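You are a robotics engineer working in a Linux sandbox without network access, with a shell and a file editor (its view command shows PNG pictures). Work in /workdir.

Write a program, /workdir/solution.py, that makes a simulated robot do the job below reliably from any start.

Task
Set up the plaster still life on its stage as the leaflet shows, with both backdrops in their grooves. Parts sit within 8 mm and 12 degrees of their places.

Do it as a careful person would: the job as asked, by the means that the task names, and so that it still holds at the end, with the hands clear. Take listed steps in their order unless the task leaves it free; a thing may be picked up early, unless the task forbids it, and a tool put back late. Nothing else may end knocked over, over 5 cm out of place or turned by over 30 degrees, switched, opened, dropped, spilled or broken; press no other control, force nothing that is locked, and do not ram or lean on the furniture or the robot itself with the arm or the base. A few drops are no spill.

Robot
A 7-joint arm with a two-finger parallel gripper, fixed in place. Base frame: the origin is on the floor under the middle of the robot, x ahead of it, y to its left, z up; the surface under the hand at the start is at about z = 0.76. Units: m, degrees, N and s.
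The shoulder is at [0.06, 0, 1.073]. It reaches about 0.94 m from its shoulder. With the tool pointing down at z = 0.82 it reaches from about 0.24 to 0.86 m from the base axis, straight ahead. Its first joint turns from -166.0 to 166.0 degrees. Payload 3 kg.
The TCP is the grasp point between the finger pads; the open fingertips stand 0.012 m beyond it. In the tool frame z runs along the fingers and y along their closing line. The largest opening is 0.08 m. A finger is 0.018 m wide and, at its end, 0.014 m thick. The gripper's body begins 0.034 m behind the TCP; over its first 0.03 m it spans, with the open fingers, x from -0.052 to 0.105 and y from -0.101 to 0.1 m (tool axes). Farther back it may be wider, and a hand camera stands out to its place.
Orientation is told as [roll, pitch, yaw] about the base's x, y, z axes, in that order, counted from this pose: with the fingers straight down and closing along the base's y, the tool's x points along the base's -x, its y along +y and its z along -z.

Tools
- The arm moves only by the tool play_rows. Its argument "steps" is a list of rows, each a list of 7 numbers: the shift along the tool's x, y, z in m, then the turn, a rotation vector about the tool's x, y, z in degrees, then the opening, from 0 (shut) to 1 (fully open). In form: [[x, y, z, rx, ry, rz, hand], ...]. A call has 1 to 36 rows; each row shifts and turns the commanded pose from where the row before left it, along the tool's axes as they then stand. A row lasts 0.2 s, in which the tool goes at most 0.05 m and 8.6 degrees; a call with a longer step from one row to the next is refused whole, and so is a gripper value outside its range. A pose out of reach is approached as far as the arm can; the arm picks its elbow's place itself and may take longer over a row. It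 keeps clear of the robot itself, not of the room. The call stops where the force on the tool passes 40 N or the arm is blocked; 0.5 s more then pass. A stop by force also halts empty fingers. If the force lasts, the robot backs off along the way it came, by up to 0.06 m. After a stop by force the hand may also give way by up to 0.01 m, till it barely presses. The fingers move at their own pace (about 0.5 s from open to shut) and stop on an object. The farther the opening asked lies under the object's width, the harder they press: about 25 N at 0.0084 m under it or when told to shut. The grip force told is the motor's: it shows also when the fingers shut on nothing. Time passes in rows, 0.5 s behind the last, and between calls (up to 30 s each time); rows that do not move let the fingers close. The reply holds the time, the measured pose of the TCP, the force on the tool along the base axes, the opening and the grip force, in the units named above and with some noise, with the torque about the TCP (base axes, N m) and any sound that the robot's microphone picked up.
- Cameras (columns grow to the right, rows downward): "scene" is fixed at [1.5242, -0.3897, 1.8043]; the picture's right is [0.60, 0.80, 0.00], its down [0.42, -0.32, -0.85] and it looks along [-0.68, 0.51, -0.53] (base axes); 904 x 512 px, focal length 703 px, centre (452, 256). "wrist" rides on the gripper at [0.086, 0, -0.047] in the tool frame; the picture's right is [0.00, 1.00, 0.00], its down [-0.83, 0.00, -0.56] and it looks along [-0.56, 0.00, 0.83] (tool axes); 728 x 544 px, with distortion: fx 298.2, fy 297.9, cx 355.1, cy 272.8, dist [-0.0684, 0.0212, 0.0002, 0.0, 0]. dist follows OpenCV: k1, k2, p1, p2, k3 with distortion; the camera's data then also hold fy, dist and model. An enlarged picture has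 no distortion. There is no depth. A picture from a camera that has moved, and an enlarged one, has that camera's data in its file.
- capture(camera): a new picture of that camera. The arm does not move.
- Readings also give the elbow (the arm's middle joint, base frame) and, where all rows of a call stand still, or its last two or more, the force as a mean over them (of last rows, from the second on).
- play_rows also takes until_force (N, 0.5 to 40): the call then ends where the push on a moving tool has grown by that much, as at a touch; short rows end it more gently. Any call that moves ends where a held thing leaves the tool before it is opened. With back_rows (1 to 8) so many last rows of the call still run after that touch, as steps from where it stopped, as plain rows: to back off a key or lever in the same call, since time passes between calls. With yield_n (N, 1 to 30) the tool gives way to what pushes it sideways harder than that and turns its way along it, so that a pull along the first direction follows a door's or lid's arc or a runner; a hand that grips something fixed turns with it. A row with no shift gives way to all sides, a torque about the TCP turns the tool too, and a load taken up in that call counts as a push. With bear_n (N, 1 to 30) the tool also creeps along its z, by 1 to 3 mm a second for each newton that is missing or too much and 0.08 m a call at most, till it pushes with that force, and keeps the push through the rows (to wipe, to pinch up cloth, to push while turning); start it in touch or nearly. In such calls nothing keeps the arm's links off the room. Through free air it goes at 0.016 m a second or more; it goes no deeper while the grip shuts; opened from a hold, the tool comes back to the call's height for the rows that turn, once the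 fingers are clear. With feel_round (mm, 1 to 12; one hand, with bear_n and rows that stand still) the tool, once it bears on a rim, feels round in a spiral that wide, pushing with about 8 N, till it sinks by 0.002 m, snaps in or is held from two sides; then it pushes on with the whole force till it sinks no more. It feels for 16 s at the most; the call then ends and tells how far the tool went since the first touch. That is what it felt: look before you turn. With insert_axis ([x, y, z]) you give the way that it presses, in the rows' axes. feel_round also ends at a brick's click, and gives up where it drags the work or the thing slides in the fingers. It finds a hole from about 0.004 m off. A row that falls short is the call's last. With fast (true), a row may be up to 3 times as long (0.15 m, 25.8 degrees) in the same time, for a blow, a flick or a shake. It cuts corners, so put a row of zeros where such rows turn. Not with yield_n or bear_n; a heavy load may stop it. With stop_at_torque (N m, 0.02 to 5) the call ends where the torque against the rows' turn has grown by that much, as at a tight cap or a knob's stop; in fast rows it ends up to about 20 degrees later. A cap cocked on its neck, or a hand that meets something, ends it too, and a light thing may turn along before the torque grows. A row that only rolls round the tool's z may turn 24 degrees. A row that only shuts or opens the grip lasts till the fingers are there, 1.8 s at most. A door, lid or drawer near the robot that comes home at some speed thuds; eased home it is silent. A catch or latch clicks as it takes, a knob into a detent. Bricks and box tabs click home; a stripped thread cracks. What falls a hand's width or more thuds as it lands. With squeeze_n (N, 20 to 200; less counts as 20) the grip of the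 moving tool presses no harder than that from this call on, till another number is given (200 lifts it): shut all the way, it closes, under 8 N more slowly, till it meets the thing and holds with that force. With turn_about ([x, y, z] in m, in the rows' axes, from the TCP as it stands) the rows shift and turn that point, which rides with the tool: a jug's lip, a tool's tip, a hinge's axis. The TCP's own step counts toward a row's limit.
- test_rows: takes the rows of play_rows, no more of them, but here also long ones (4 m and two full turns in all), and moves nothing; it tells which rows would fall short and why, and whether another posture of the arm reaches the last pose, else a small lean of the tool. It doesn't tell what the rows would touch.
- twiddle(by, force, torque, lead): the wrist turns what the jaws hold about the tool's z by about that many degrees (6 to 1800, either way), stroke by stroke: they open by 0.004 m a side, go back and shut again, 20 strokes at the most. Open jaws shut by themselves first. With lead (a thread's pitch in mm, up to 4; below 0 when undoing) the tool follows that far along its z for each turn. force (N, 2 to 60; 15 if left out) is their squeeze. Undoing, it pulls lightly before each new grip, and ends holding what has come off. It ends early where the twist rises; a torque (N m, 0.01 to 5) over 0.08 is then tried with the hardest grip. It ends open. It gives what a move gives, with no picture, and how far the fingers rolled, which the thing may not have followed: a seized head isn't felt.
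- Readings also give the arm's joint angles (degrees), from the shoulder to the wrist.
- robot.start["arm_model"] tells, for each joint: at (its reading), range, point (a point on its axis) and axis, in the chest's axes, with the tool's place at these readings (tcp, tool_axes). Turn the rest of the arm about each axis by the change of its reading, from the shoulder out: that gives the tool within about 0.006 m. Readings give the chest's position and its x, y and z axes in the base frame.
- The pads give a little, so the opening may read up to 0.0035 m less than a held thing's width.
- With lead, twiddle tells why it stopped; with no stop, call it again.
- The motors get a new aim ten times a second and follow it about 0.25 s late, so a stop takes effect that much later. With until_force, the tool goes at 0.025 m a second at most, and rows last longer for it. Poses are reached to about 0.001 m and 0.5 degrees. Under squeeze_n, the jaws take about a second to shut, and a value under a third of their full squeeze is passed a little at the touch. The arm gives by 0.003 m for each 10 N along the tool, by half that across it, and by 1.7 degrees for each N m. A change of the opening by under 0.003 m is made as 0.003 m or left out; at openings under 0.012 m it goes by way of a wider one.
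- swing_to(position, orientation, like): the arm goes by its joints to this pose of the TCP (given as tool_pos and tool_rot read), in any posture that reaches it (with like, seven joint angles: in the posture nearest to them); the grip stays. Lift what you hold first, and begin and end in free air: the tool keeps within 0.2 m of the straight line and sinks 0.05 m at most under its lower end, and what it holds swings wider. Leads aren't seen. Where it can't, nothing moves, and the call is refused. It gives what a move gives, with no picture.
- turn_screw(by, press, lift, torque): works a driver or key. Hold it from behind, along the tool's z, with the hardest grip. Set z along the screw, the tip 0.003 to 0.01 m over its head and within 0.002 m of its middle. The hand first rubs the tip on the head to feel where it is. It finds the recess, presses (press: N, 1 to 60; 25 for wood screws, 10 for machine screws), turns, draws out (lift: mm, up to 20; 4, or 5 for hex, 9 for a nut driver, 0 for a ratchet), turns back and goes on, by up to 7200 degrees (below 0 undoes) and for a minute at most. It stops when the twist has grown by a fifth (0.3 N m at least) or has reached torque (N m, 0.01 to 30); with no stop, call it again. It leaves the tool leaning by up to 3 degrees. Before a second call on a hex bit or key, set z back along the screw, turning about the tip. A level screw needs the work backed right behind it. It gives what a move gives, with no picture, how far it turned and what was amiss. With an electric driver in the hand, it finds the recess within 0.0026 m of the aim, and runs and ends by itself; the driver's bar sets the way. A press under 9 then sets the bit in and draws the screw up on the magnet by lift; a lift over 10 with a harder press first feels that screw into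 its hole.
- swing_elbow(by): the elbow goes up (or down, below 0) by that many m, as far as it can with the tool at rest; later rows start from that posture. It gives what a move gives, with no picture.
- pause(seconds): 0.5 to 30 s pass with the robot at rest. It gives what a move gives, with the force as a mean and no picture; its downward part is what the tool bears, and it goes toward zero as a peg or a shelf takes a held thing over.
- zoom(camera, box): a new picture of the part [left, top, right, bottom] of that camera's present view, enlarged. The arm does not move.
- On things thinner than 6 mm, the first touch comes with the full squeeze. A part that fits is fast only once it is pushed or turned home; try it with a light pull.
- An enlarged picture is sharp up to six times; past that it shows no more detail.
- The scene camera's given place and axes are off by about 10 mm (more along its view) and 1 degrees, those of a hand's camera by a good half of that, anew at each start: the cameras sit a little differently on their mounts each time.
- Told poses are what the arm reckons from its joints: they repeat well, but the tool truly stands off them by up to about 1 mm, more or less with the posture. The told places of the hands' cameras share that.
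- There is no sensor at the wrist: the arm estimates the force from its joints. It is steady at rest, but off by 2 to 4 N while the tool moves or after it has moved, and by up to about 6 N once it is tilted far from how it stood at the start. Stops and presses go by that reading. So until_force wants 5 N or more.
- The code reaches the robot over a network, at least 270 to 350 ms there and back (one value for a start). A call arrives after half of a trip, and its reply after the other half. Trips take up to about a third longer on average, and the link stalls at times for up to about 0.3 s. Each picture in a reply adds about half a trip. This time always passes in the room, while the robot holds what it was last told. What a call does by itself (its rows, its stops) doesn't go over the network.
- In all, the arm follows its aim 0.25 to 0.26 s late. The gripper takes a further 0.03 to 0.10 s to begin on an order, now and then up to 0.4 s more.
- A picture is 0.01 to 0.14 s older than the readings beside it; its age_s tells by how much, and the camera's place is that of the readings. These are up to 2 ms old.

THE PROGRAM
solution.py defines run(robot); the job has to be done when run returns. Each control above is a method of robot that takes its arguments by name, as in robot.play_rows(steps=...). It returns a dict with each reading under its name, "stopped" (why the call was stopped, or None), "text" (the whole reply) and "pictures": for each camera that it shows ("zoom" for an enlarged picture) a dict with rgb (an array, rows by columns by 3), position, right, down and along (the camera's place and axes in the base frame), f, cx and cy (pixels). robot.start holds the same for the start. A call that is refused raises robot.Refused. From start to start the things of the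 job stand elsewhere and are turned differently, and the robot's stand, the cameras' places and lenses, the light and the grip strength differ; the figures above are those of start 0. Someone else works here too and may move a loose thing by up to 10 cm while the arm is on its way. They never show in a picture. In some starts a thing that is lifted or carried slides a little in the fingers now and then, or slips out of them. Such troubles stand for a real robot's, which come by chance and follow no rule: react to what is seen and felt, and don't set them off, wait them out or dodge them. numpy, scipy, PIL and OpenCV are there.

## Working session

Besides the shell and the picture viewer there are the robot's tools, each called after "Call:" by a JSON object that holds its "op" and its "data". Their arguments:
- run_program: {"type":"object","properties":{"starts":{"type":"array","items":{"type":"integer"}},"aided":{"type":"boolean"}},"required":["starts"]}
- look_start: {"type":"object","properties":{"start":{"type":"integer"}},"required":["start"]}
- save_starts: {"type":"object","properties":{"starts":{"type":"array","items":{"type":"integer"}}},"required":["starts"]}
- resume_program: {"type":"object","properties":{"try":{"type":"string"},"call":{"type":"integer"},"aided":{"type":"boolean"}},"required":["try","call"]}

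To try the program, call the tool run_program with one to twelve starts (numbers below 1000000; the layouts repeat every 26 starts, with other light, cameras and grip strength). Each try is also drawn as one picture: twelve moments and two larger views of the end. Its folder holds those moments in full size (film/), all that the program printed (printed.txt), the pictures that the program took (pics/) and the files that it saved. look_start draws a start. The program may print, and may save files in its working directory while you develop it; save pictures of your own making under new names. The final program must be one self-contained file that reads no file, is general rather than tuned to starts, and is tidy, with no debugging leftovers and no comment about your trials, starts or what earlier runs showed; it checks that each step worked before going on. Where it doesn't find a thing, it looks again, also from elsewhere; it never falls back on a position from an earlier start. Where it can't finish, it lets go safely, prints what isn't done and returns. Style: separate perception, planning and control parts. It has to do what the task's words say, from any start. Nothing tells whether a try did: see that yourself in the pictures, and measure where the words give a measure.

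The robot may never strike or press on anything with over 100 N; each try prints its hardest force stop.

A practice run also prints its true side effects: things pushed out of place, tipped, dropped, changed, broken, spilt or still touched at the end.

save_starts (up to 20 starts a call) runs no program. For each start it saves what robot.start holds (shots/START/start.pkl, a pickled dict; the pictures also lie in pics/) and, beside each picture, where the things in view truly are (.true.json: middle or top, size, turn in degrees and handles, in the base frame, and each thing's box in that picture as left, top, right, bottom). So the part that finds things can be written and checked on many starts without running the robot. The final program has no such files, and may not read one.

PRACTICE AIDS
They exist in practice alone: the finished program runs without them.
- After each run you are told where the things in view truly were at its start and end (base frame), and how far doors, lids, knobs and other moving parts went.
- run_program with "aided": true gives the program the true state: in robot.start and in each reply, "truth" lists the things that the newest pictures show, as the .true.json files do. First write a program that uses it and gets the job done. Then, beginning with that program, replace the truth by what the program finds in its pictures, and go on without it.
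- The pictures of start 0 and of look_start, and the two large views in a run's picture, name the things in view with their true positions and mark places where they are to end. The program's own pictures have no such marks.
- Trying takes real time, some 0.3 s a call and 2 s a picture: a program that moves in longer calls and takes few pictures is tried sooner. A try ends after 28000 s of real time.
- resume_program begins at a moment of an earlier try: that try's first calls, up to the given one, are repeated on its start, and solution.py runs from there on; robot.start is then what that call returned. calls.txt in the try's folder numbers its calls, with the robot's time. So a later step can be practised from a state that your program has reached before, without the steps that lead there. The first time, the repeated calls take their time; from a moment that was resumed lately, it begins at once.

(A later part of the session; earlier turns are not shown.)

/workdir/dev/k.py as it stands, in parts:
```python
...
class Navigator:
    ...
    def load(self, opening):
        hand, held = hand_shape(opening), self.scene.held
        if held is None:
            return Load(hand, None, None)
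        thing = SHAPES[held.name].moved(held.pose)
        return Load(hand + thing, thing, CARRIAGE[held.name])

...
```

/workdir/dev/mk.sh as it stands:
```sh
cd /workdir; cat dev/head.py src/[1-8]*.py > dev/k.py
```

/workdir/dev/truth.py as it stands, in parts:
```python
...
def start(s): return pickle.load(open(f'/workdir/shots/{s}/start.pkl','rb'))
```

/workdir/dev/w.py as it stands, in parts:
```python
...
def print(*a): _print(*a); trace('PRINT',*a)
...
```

```bash
cd /workdir; ls runs | tail -12; cat solution.py; for d in runs/055* runs/056* runs/057*; do echo == $d; head -c 2500 $d/printed.txt; done; cat dev/wrap.py | head -80; cat dev/x.sh
```

```text
050_start223
051_start223
052_start223
053_start223
054_start156
054_start158
054_start160
054_start162
054_start164
054_start171
056_start160
057_start160
def run(robot):
    s=robot.start
    print(s['text'].replace('\n',' | ')[150:], '##', s['stopped'], [k for k in s])
    for by in (0.5,0.3):
        try:
            r=robot.swing_elbow(by=by); print(r['text'].replace('\n',' | '),'##',r['stopped'])
        except robot.Refused as e: print('refused',e)
== runs/055*
== runs/056_start160
ap: 0.0802 | grip_force: 0.0 | joint angles: [-3.5, -96.8, 44.7, 126.4, 71.7, 131.7, 28.5] | elbow: [-0.2571, 0.0771, 1.0941] | out of reach, approached as far as the arm can: row 3 (row 3: the arm would meet the robot's body; short by 0.011 m and 1.0 degrees) | joints allow a turn about the tool's z of: [90.0, 0.0] | chest position: [0.0, 0.0002, 1.0731] | chest axes: [[1.0, 0.0, 0.0], [0.0, 1.0, 0.0], [0.0, 0.0, 1.0]] ## None ['stopped', 'text', 'time_s', 'tool_pos', 'tool_rot', 'ft_force', 'ft_torque', 'finger_gap', 'grip_force', 'joint angles', 'elbow', 'out of reach, approached as far as the arm can', "joints allow a turn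 about the tool's z of", 'chest position', 'chest axes', 'truth', 'pictures', 'arm_model']
refused 0.5 is not a number from -0.4 to 0.4
time_s: 7.2 | tool_pos: [-0.0703, 0.3936, 1.1568] | tool_rot: [3.6, 4.1, 19.8] | ft_force: [1.2, 1.7, -0.5] | ft_torque: [-0.16, 0.27, 0.14] | finger_gap: 0.0802 | grip_force: 0.1 | joint angles: [-3.5, -96.7, 44.7, 126.5, 71.7, 131.6, 28.4] | elbow: [-0.2571, 0.0771, 1.0941] | out of reach, approached as far as the arm can: row 1 | chest position: [0.0, 0.0002, 1.0731] | chest axes: [[1.0, 0.0, 0.0], [0.0, 1.0, 0.0], [0.0, 0.0, 1.0]] ## None
== runs/057_start160
0.0802 | grip_force: 0.0 | joint angles: [50.1, -42.9, 56.1, 132.5, 35.4, 77.5, 88.9] | elbow: [-0.1088, -0.0948, 1.336] | chest position: [0.0, 0.0002, 1.0731] | chest axes: [[1.0, 0.0, 0.0], [0.0, 1.0, 0.0], [0.0, 0.0, 1.0]] ## None ['stopped', 'text', 'time_s', 'tool_pos', 'tool_rot', 'ft_force', 'ft_torque', 'finger_gap', 'grip_force', 'joint angles', 'elbow', 'chest position', 'chest axes', 'truth', 'pictures', 'arm_model']
refused 0.5 is not a number from -0.4 to 0.4
time_s: 1.4 | tool_pos: [-0.1475, 0.3833, 1.1118] | tool_rot: [0.1, 0.0, -0.1] | ft_force: [0.0, 0.0, 0.0] | ft_torque: [0.0, -0.01, 0.01] | finger_gap: 0.0802 | grip_force: 0.1 | joint angles: [50.1, -42.9, 56.1, 132.5, 35.4, 77.5, 88.9] | elbow: [-0.1088, -0.0948, 1.336] | out of reach, approached as far as the arm can: row 1 | chest position: [0.0, 0.0002, 1.0731] | chest axes: [[1.0, 0.0, 0.0], [0.0, 1.0, 0.0], [0.0, 0.0, 1.0]] ## None


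import inspect as _inspect, traceback as _tb
_LOG=[]; _STATE={'t':0,'calls':0}
def _fmt(x):
    if isinstance(x,np.ndarray): return np.array2string(x,precision=3 if np.abs(x).max()<1.5 else 1,suppress_small=True,separator=',').replace(' ','')
    if isinstance(x,(float,np.floating)): return '%.3g'%x
    if isinstance(x,(tuple,list)): return '('+','.join(map(_fmt,x))+')'
    return str(x)[:90]
def trace(*a): _STATE['f'].write('%4d %4.0fs '%(_STATE['calls'],_STATE['t'])+' '.join(map(_fmt,a))+'\n'); _STATE['f'].flush()
CAP=1700
class _Cap(Exception): pass
class _Proxy:
    def __init__(s,r): s.r=r; s.start=r.start; s.Refused=r.Refused
    def __getattr__(s,n):
        def call(**kw):
            rep=getattr(s.r,n)(**kw); _STATE['calls']+=1; _STATE['t']=rep.get('time_s',_STATE['t']); job=_STATE['job']
            if n not in('capture','zoom') and 'joint angles' in rep: _STATE['j'].write('%d %s %s\n'%(_STATE['calls'],np.round(rep['joint angles']).astype(int).tolist(),rep['tool_pos'])); _STATE['j'].flush()
            if n in('capture','zoom'):
                _LOG.append(dict(call=_STATE['calls'],who=[f.function for f in _inspect.stack(0)[1:7]],tool=job.arm.tool,opening=job.arm.opening,truth=rep.get('truth'),
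                    poses=dict(job.scene.poses),held=job.scene.held and tuple(job.scene.held)[:2],doubted=set(job.scene.doubted),camera=dict(job.lookout.camera.__dict__)))
            elif rep.get('stopped') and 'as much as was asked' not in rep['stopped']: trace('STOP',rep['stopped'])
            if _STATE['t']>CAP: trace('CAP'); raise _Cap()
            return rep
        return call
_Job=Job; _run=run
class Job(_Job):
    def __init__(s,robot): _STATE['job']=s; super().__init__(robot)
_print=print
def print(*a): _print(*a); trace('PRINT',*a)
def run(robot):
    _STATE['f']=open('trace.txt','w'); _STATE['j']=open('joints.txt','w'); t0=time.time()
    try: _run(_Proxy(robot))
    except _Cap: pass
    except Exception: _STATE['f'].write(_tb.format_exc()); raise
    finally:
        trace('real',time.time()-t0,'cpu',time.process_time()); sc=_STATE['job'].scene; pickle.dump((_LOG,(sc.bare,sc.times_seen,sc.times_bare)),open('log.pkl','wb'))
cd /workdir; sh dev/mk.sh; cat dev/k.py dev/$1 > solution.pyhead: cannot open 'runs/055*/printed.txt' for reading: No such file or directory
```

```bash
cd /workdir; cat runs/054_start160/joints.txt | head; cat runs/054_start160/calls.txt | cut -c1-300 | head -20; echo; grep -l "out of reach" runs/*/calls.txt | head -30; head -c 1500 runs/049_start220/calls.txt
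```

```text
1 [20, -72, 56, 127, 59, 105, 48] [-0.1058, 0.4023, 1.1448]
3 [-4, -97, 45, 126, 72, 132, 28] [-0.0706, 0.3937, 1.1565]
5 [-4, -97, 45, 126, 72, 132, 28] [-0.0704, 0.3937, 1.1566]
7 [-4, -97, 45, 126, 72, 132, 28] [-0.0704, 0.3937, 1.1566]
9 [-4, -97, 45, 126, 72, 132, 28] [-0.0704, 0.3937, 1.1566]
11 [-9, -66, 51, 78, 80, 138, -28] [-0.2288, 0.4549, 1.3073]
13 [-4, -79, 43, 105, 85, 131, -34] [-0.1722, 0.4467, 1.2806]
15 [-16, -86, 36, 106, 94, 143, -37] [-0.1437, 0.4499, 1.284]
17 [-16, -86, 36, 106, 94, 143, -37] [-0.1424, 0.4502, 1.2841]
19 [-16, -86, 36, 106, 94, 143, -37] [-0.1425, 0.4502, 1.2841]
1 2.8 s play_rows
2 3.1 s capture
3 5.8 s play_rows
4 6.1 s capture
5 19.3 s play_rows
6 19.6 s capture
7 35.5 s play_rows
8 35.8 s capture
9 57.0 s play_rows
10 57.3 s capture
11 82.8 s play_rows
12 83.1 s capture
13 107.3 s play_rows
14 107.6 s zoom
15 116.7 s play_rows
16 117.0 s capture
17 118.6 s play_rows
18 118.9 s capture
19 120.5 s play_rows
20 120.9 s capture

1 4.5 s play_rows
2 4.9 s capture
3 9.2 s play_rows
4 9.5 s capture
5 16.6 s play_rows
6 16.9 s zoom
7 23.4 s play_rows
8 23.8 s zoom
9 32.0 s play_rows
10 35.3 s play_rows
11 35.6 s zoom
12 38.6 s play_rows
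13 38.9 s zoom
14 42.2 s play_rows
15 42.6 s zoom
16 49.0 s play_rows
17 49.4 s zoom
18 53.4 s play_rows
19 53.7 s zoom
20 58.0 s play_rows
21 58.3 s zoom
22 61.7 s play_rows
23 62.1 s zoom
24 74.6 s play_rows
25 74.9 s zoom
26 82.5 s play_rows
27 82.8 s zoom
28 85.5 s play_rows
29 89.2 s play_rows
30 89.6 s zoom
31 91.4 s play_rows
32 94.2 s play_rows
33 95.6 s play_rows
34 97.1 s play_rows
35 98.7 s play_rows
36 102.2 s play_rows
37 109.6 s play_rows
38 110.0 s zoom
39 112.4 s play_rows
40 112.7 s zoom
41 116.0 s play_rows
42 118.5 s play_rows
43 123.4 s play_rows
44 124.8 s play_rows
45 126.2 s play_rows
46 127.7 s play_rows
47 129.6 s play_rows
48 134.1 s play_rows
49 136.0 s play_rows
50 142.2 s play_rows
51 143.6 s play_rows
52 148.1 s play_rows
53 150.5 s play_rows
54 153.0 s play_rows
55 155.8 s play_rows
56 157.5 s play_rows
57 161.5 s play_rows
58 161.9 s zoom
59 168.4 s play_rows
60 168.8 s zoom
61 173.0 s play_rows
62 173.3 s zoom
63 179.1 s play_rows
64 179.5 s zoom
65 181.9 s play_rows
66 185.3 s play_rows
67 185.7 s zoom
68 187.6 s play_rows
69 190.4 s play_rows
70 191.8 s play_rows
71 193.3 s play_rows
72 195.0 s play_rows
73 198.4 s play_rows
74 204.7 s play_rows
75 205.0 s zoom
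76 207.5 s play_rows
77 207.8 s zoom
78 211.1 s play_rows
79 216.8 s play_row
```

```bash
cd /workdir; python - <<'E'
import pickle,glob,numpy as np
rows={}
for p in sorted(glob.glob('shots/*/start.pkl')):
    s=pickle.load(open(p,'rb')); n=int(p.split('/')[1])
    rows[n]=(np.round(s['joint angles']).astype(int).tolist(), np.round(s['tool_pos'],2).tolist(), np.round(s['tool_rot']).tolist())
for n in sorted(rows): print(n,n%26,*rows[n])
E
for f in runs/*/joints.txt; do echo $f $(head -1 $f); done | awk '{print}' | tail -70 | cut -c1-110
```

```text
0 0 [75, -33, 8, 146, 4, 68, 80] [0.1, 0.37, 1.1] [0.0, 0.0, 0.0]
1 1 [41, -16, 2, 131, 0, 65, 42] [0.4, 0.32, 1.1] [0.0, -0.0, 0.0]
2 2 [49, -23, 45, 135, 18, 63, 84] [-0.0, 0.45, 1.08] [0.0, 0.0, 0.0]
3 3 [94, -9, 20, 124, 3, 65, 112] [-0.15, 0.46, 1.1] [0.0, -0.0, 0.0]
4 4 [78, -1, 0, 122, 0, 60, 79] [0.16, 0.53, 1.06] [0.0, 0.0, 0.0]
5 5 [53, -16, 43, 140, 13, 53, 86] [0.01, 0.45, 1.02] [0.0, 0.0, 0.0]
6 6 [-1, -10, 0, 132, 0, 59, -1] [0.54, -0.01, 1.06] [0.0, 0.0, 0.0]
7 7 [72, -24, 1, 140, 0, 64, 73] [0.18, 0.4, 1.09] [0.0, 0.0, 0.0]
8 8 [-15, -24, -1, 143, -1, 61, -16] [0.46, -0.12, 1.07] [0.0, 0.0, 0.0]
9 9 [74, -28, 1, 156, 0, 52, 75] [0.15, 0.36, 1.01] [-0.0, -0.0, 0.0]
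10 10 [58, -4, 0, 121, 0, 63, 58] [0.34, 0.45, 1.09] [0.0, 0.0, 0.0]
11 11 [24, -26, 2, 152, 1, 54, 25] [0.41, 0.17, 1.03] [0.0, 0.0, 0.0]
12 12 [20, -18, 0, 144, 0, 54, 20] [0.46, 0.15, 1.03] [0.0, 0.0, 0.0]
13 13 [29, -19, 2, 141, 0, 58, 30] [0.43, 0.22, 1.06] [-0.0, 0.0, 0.0]
14 14 [67, -24, 23, 152, 12, 51, 81] [0.06, 0.39, 1.0] [0.0, 0.0, 0.0]
15 15 [52, -5, 0, 129, 0, 56, 52] [0.37, 0.4, 1.04] [0.0, 0.0, 0.0]
16 16 [46, -16, 1, 142, 0, 54, 47] [0.36, 0.32, 1.03] [0.0, 0.0, 0.0]
17 17 [74, -12, 0, 131, 0, 60, 74] [0.19, 0.46, 1.07] [0.0, -0.0, 0.0]
18 18 [88, 0, 3, 128, 0, 52, 91] [0.05, 0.52, 1.01] [0.0, 0.0, 0.0]
19 19 [72, -32, 0, 156, 0, 56, 72] [0.17, 0.34, 1.03] [-0.0, 0.0, 0.0]
20 20 [72, -27, 1, 141, 0, 66, 73] [0.18, 0.39, 1.1] [0.0, 0.0, 0.0]
21 21 [77, -28, 5, 150, 3, 59, 80] [0.11, 0.38, 1.05] [0.0, 0.0, 0.0]
22 22 [56, -19, 46, 142, 17, 53, 90] [-0.04, 0.44, 1.01] [0.0, 0.0, 0.0]
23 23 [82, -20, -22, 133, -8, 66, 65] [0.29, 0.39, 1.11] [0.0, 0.0, 0.0]
24 24 [93, -2, 18, 124, 1, 57, 110] [-0.13, 0.49, 1.05] [0.0, 0.0, 0.0]
25 25 [39, -22, 1, 144, 0, 58, 40] [0.38, 0.27, 1.06] [0.0, 0.0, 0.0]
160 4 [50, -43, 56, 132, 35, 78, 89] [-0.15, 0.38, 1.11] [0.0, 0.0, -0.0]
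runs/032_start53/joints.txt
runs/033_start53/joints.txt
runs/034_start1/joints.txt 1 [62, 6, 21, 70, -3, 111, 0] [0.1452, 0.5207, 1.3438]
runs/034_start14/joints.txt 1 [70, 5, 12, 70, -2, 111, -1] [0.1455, 0.52, 1.344]
runs/034_start53/joints.txt 1 [66, 6, 17, 69, -2, 112, -1] [0.1455, 0.5214, 1.3437]
runs/034_start59/joints.txt 1 [71, 6, 11, 69, -2, 112, -1] [0.1451, 0.5205, 1.3446]
runs/034_start63/joints.txt 1 [66, 6, 16, 70, -2, 111, 0] [0.1449, 0.5199, 1.3446]
runs/034_start64/joints.txt 1 [52, 6, 32, 70, -4, 111, 1] [0.1455, 0.5202, 1.3442]
runs/034_start65/joints.txt 1 [82, 6, -2, 69, -1, 111, -2] [0.1451, 0.5203, 1.3436]
runs/034_start66/joints.txt 1 [59, 6, 25, 69, -3, 111, 0] [0.1448, 0.5205, 1.3439]
runs/034_start67/joints.txt 1 [39, 8, 48, 69, -6, 111, 2] [0.1451, 0.5206, 1.3434]
runs/034_start68/joints.txt 1 [53, 7, 32, 69, -4, 112, 1] [0.1451, 0.5211, 1.3436]
runs/034_start69/joints.txt 1 [80, 6, 1, 69, 0, 111, -2] [0.145, 0.5214, 1.3442]
runs/034_start72/joints.txt 1 [75, 6, 7, 69, -1, 111, -1] [0.1453, 0.5201, 1.3442]
runs/035_start69/joints.txt
runs/036_start78/joints.txt 1 [61, 6, 22, 69, -3, 111, 0] [0.1447, 0.5204, 1.3441]
runs/036_start80/joints.txt 1 [80, 6, 1, 69, -1, 111, -1] [0.1454, 0.5211, 1.3448]
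runs/036_start81/joints.txt 1 [80, 6, 1, 69, -1, 111, -1] [0.145, 0.5206, 1.3444]
runs/036_start82/joints.txt 1 [56, 6, 27, 69, -3, 111, 0] [0.1458, 0.5205, 1.3441]
runs/036_start84/joints.txt 1 [45, 7, 40, 69, -5, 111, 2] [0.1454, 0.5205, 1.3443]
runs/036_start85/joints.txt 1 [54, 6, 30, 69, -4, 111, 1] [0.1449, 0.5206, 1.3442]
runs/036_start86/joints.txt 1 [43, 7, 43, 70, -5, 111, 2] [0.1458, 0.5205, 1.3441]
runs/036_start87/joints.txt 1 [40, 7, 46, 70, -6, 111, 2] [0.1457, 0.5202, 1.344]
runs/036_start88/joints.txt 1 [58, 6, 25, 69, -3, 112, 0] [0.1458, 0.5201, 1.3449]
runs/036_start89/joints.txt 1 [24, 13, 69, 68, -12, 113, 7] [0.1451, 0.5207, 1.3452]
runs/036_start90/joints.txt 1 [48, 7, 37, 69, -5, 112, 1] [0.1451, 0.5207, 1.3454]
runs/036_start93/joints.txt 1 [63, 6, 20, 69, -2, 111, 0] [0.1454, 0.5205, 1.3444]
runs/037_start105/joints.txt 1 [78, 6, 3, 69, -1, 111, -2] [0.1453, 0.52, 1.3443]
runs/037_start109/joints.txt 1 [45, 7, 40, 70, -5, 111, 2] [0.1456, 0.5204, 1.3437]
runs/037_start118/joints.txt 1 [56, 7, 28, 69, -4, 112, 1] [0.1455, 0.5202, 1.3441]
runs/037_start119/joints.txt 1 [64, 6, 19, 70, -2, 111, 0] [0.1455, 0.52, 1.3448]
runs/037_start120/joints.txt 1 [55, 6, 29, 69, -4, 112, 1] [0.1454, 0.5212, 1.345]
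runs/037_start121/joints.txt 1 [68, 6, 14, 69, -2, 112, -1] [0.1453, 0.5201, 1.3444]
runs/037_start122/joints.txt 1 [70, 6, 12, 69, -2, 111, 0] [0.145, 0.5205, 1.3445]
runs/037_start123/joints.txt 1 [59, 6, 25, 69, -3, 111, 0] [0.1448, 0.5212, 1.3445]
runs/037_start124/joints.txt 1 [66, 6, 17, 69, -2, 112, 0] [0.1444, 0.5212, 1.3441]
runs/037_start125/joints.txt 1 [51, 7, 34, 69, -4, 112, 1] [0.1454, 0.5209, 1.3444]
runs/037_start126/joints.txt 1 [42, 8, 44, 69, -6, 112, 2] [0.1456, 0.5203, 1.3443]
runs/037_start127/joints.txt 1 [40, 8, 47, 69, -6, 112, 2] [0.1463, 0.5203, 1.345]
runs/046_start130/joints.txt 1 [61, 6, 23, 69, -3, 111, 0] [0.1454, 0.5206, 1.3439]
runs/046_start131/joints.txt 1 [72, 5, 10, 70, -1, 111, -1] [0.1452, 0.5204, 1.3434]
runs/046_start132/joints.txt 1 [83, 6, -2, 69, 0, 111, -2] [0.1449, 0.5202, 1.3443]
runs/046_start133/joints.txt 1 [69, 6, 13, 69, -2, 111, 0] [0.1457, 0.5209, 1.3443]
runs/046_start134/joints.txt 1 [86, 6, -5, 69, 0, 111, -2] [0.1461, 0.5213, 1.3435]
runs/046_start135/joints.txt 1 [60, 6, 23, 69, -3, 111, 0] [0.1449, 0.5202, 1.3439]
runs/046_start136/joints.txt 1 [55, 6, 29, 69, -4, 111, 1] [0.1454, 0.521, 1.3438]
runs/046_start137/joints.txt 1 [85, 6, -4, 69, 0, 112, -2] [0.1451, 0.5208, 1.344]
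runs/046_start138/joints.txt 1 [64, 6, 19, 69, -3, 112, 0] [0.145, 0.5204, 1.3445]
runs/046_start139/joints.txt 1 [54, 6, 30, 69, -4, 111, 1] [0.1454, 0.5209, 1.3436]
runs/046_start140/joints.txt 1 [72, 6, 10, 69, -2, 111, -1] [0.1448, 0.5202, 1.3445]
runs/046_start141/joints.txt 1 [38, 8, 50, 69, -7, 112, 3] [0.1445, 0.5209, 1.3439]
runs/048_start142/joints.txt 1 [72, 6, 10, 69, -2, 111, -1] [0.1451, 0.5208, 1.3449]
runs/048_start143/joints.txt 1 [75, 6, 7, 69, -1, 111, -1] [0.1451, 0.5204, 1.3439]
runs/048_start144/joints.txt 1 [58, 6, 25, 69, -3, 111, 0] [0.1453, 0.5206, 1.3447]
runs/048_start145/joints.txt 1 [51, 7, 34, 69, -4, 112, 1] [0.146, 0.5211, 1.3443]
runs/048_start146/joints.txt 1 [68, 6, 15, 70, -2, 111, -1] [0.1449, 0.5206, 1.344]
runs/048_start147/joints.txt 1 [83, 6, -2, 70, 0, 111, -2] [0.1451, 0.5201, 1.3438]
runs/048_start148/joints.txt 1 [61, 6, 22, 69, -3, 111, 0] [0.1453, 0.5203, 1.3448]
runs/048_start149/joints.txt 1 [60, 6, 24, 69, -3, 111, 0] [0.1453, 0.5207, 1.3439]
runs/048_start150/joints.txt 1 [74, 6, 7, 69, -2, 111, -1] [0.1455, 0.5201, 1.3445]
runs/048_start151/joints.txt 1 [74, 6, 7, 69, -1, 111, -1] [0.145, 0.5209, 1.3449]
runs/048_start152/joints.txt 1 [77, 5, 4, 70, -1, 111, -1] [0.1455, 0.5205, 1.344]
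runs/048_start153/joints.txt 1 [63, 6, 20, 69, -3, 112, 0] [0.145, 0.5201, 1.3441]
runs/050_start223/joints.txt 1 [62, 6, 21, 69, -3, 111, 0] [0.1459, 0.5208, 1.3447]
runs/054_start156/joints.txt 1 [69, 6, 13, 70, -2, 111, -1] [0.1453, 0.52, 1.3444]
runs/054_start158/joints.txt 1 [64, 6, 19, 69, -2, 112, 0] [0.1451, 0.5206, 1.3441]
runs/054_start160/joints.txt 1 [20, -72, 56, 127, 59, 105, 48] [-0.1058, 0.4023, 1.1448]
runs/054_start162/joints.txt 1 [38, 8, 48, 70, -6, 111, 2] [0.1451, 0.5205, 1.3441]
runs/054_start164/joints.txt 1 [66, 6, 16, 70, -2, 111, 0] [0.1447, 0.5206, 1.3443]
runs/054_start171/joints.txt 1 [56, 6, 28, 69, -4, 112, 1] [0.1458, 0.5212, 1.344]
```

```bash
cd /workdir; grep -h " calibration " runs/*/trace.txt | awk '{print $5}' | sort | uniq -c; cat dev/ed.py; grep -n "^DOWN\|^TABLE\|^HOVER\|^HALF_HEIGHT" -A1 src/*.py; cat dev/final.py; cat dev/final_head.py
```

```text
      1 1
    183 5
def sub(f,a,b,n=1):
    s=open('/workdir/src/'+f).read(); assert s.count(a)>=1,(f,a); open('/workdir/src/'+f,'w').write(s.replace(a,b) if n==0 else s.replace(a,b,n))
def cut(f,a,b,new):
    s=open('/workdir/src/'+f).read(); i=s.index(a); j=s.index(b,i); open('/workdir/src/'+f,'w').write(s[:i]+new+s[j:])
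src/15_things.py:84:TABLE = 0.76
src/15_things.py-85-
--
src/15_things.py:126:HALF_HEIGHT = {**{name: v[:, 2].max() for name, v in VERTICES.items()},
src/15_things.py-127-               **{name: backdrop.half[2] for name, backdrop in BACKDROPS.items()}}
--
src/45_room.py:71:TABLE_TOP = Shape(span((-3000, 3000), (-3000, 3000), (0, TABLE * 1000)))
src/45_room.py-72-UNSEEN = TABLE_TOP.moved(pose(None, 0.27 * UP))
--
src/45_room.py:86:TABLE_STEPS = np.arange(-1.1, 1.1, 0.02)
src/45_room.py:87:TABLE_CELLS = grid(TABLE_STEPS, TABLE_STEPS, [TABLE])
src/45_room.py-88-
--
src/50_grasps.py:7:DOWN = np.diag([-1.0, 1.0, -1.0])
src/50_grasps.py-8-
--
src/55_planner.py:13:HOVER = 0.06
src/55_planner.py-14-EASY_COST, FAIR_COST, ANY_COST = 5.0, 9.0, 1000.0
"""builds /workdir/solution.py from src: strips the trace statements"""
import ast,glob,re,collections
HEAD=open('/workdir/dev/final_head.py').read()
src=''.join(open(f).read() for f in sorted(glob.glob('/workdir/src/[1-8]*.py')))
lines=src.split('\n'); drop=set()
for n in ast.walk(ast.parse(src)):
    if isinstance(n,ast.Expr) and isinstance(n.value,ast.Call) and getattr(n.value.func,'id','')=='trace':
        drop|=set(range(n.lineno-1,n.end_lineno))
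out=HEAD+'\n'.join(l for i,l in enumerate(lines) if i not in drop)
open('/workdir/dev/final_out.py','w').write(out)
tree=ast.parse(out)
for i,l in enumerate(out.split('\n'),1):
    if len(l)>120: print('LONG',i,len(l),l.strip())
    if l!=l.rstrip(): print('TRAIL',i)
words=collections.Counter(re.findall(r'[A-Za-z_]\w*',out))
loads=collections.Counter([n.id for n in ast.walk(tree) if isinstance(n,ast.Name) and isinstance(n.ctx,ast.Load)]+[n.attr for n in ast.walk(tree) if isinstance(n,ast.Attribute) and isinstance(n.ctx,ast.Load)])
for n in ast.walk(tree):
    if isinstance(n,(ast.FunctionDef,ast.ClassDef)) and not loads[n.name] and not n.name.startswith('__'): print('UNUSED def',n.name)
    if isinstance(n,(ast.Import,ast.ImportFrom)):
        for a in n.names:
            if not loads[a.asname or a.name]: print('UNUSED import',a.name)
    if isinstance(n,ast.Attribute) and isinstance(n.ctx,ast.Store) and not loads[n.attr]: print('UNUSED attr',n.attr)
    if isinstance(n,ast.FunctionDef):
        ld={m.id for m in ast.walk(n) if isinstance(m,ast.Name) and isinstance(m.ctx,ast.Load)}
        for m in ast.walk(n):
            if isinstance(m,ast.Name) and isinstance(m.ctx,ast.Store) and m.id not in ld and m.id!='_': print('UNUSED local',n.name,m.id)
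        for a in n.args.args:
            if a.arg not in ld and a.arg!='self': print('UNUSED arg',n.name,a.arg)
for st in tree.body:
    if isinstance(st,ast.Assign):
        for m in ast.walk(st):
            if isinstance(m,ast.Name) and isinstance(m.ctx,ast.Store) and not loads[m.id] and m.id!='_': print('UNUSED const',m.id)
print(len(out.split('\n')),'lines')
"""Sets up the plaster still life on its stage, as the leaflet shows.

The hand camera finds the stage, the leaflet, the cast board and the pieces by fitting their known
shapes to its pictures. The leaflet's steps are then taken in their order: the wide and the narrow
backdrop into their grooves, the cube, the tube, the cone on the cube, the ball on the tube, the prism.
Each step is checked by touch and by sight, and whatever has moved or slipped is looked for and fetched.

The parts of this file: geometry and shapes, perception, planning, control, and the job itself.
Lengths are in m and angles in degrees, unless said otherwise; poses are 4 x 4 matrices in the base frame.
"""

from collections import namedtuple
from contextlib import suppress
from copy import deepcopy
from functools import lru_cache
from itertools import islice, product

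import cv2
import numpy as np
from scipy import ndimage
from scipy.sparse import csr_matrix
from scipy.spatial import ConvexHull
from scipy.spatial.transform import Rotation, Slerp
```

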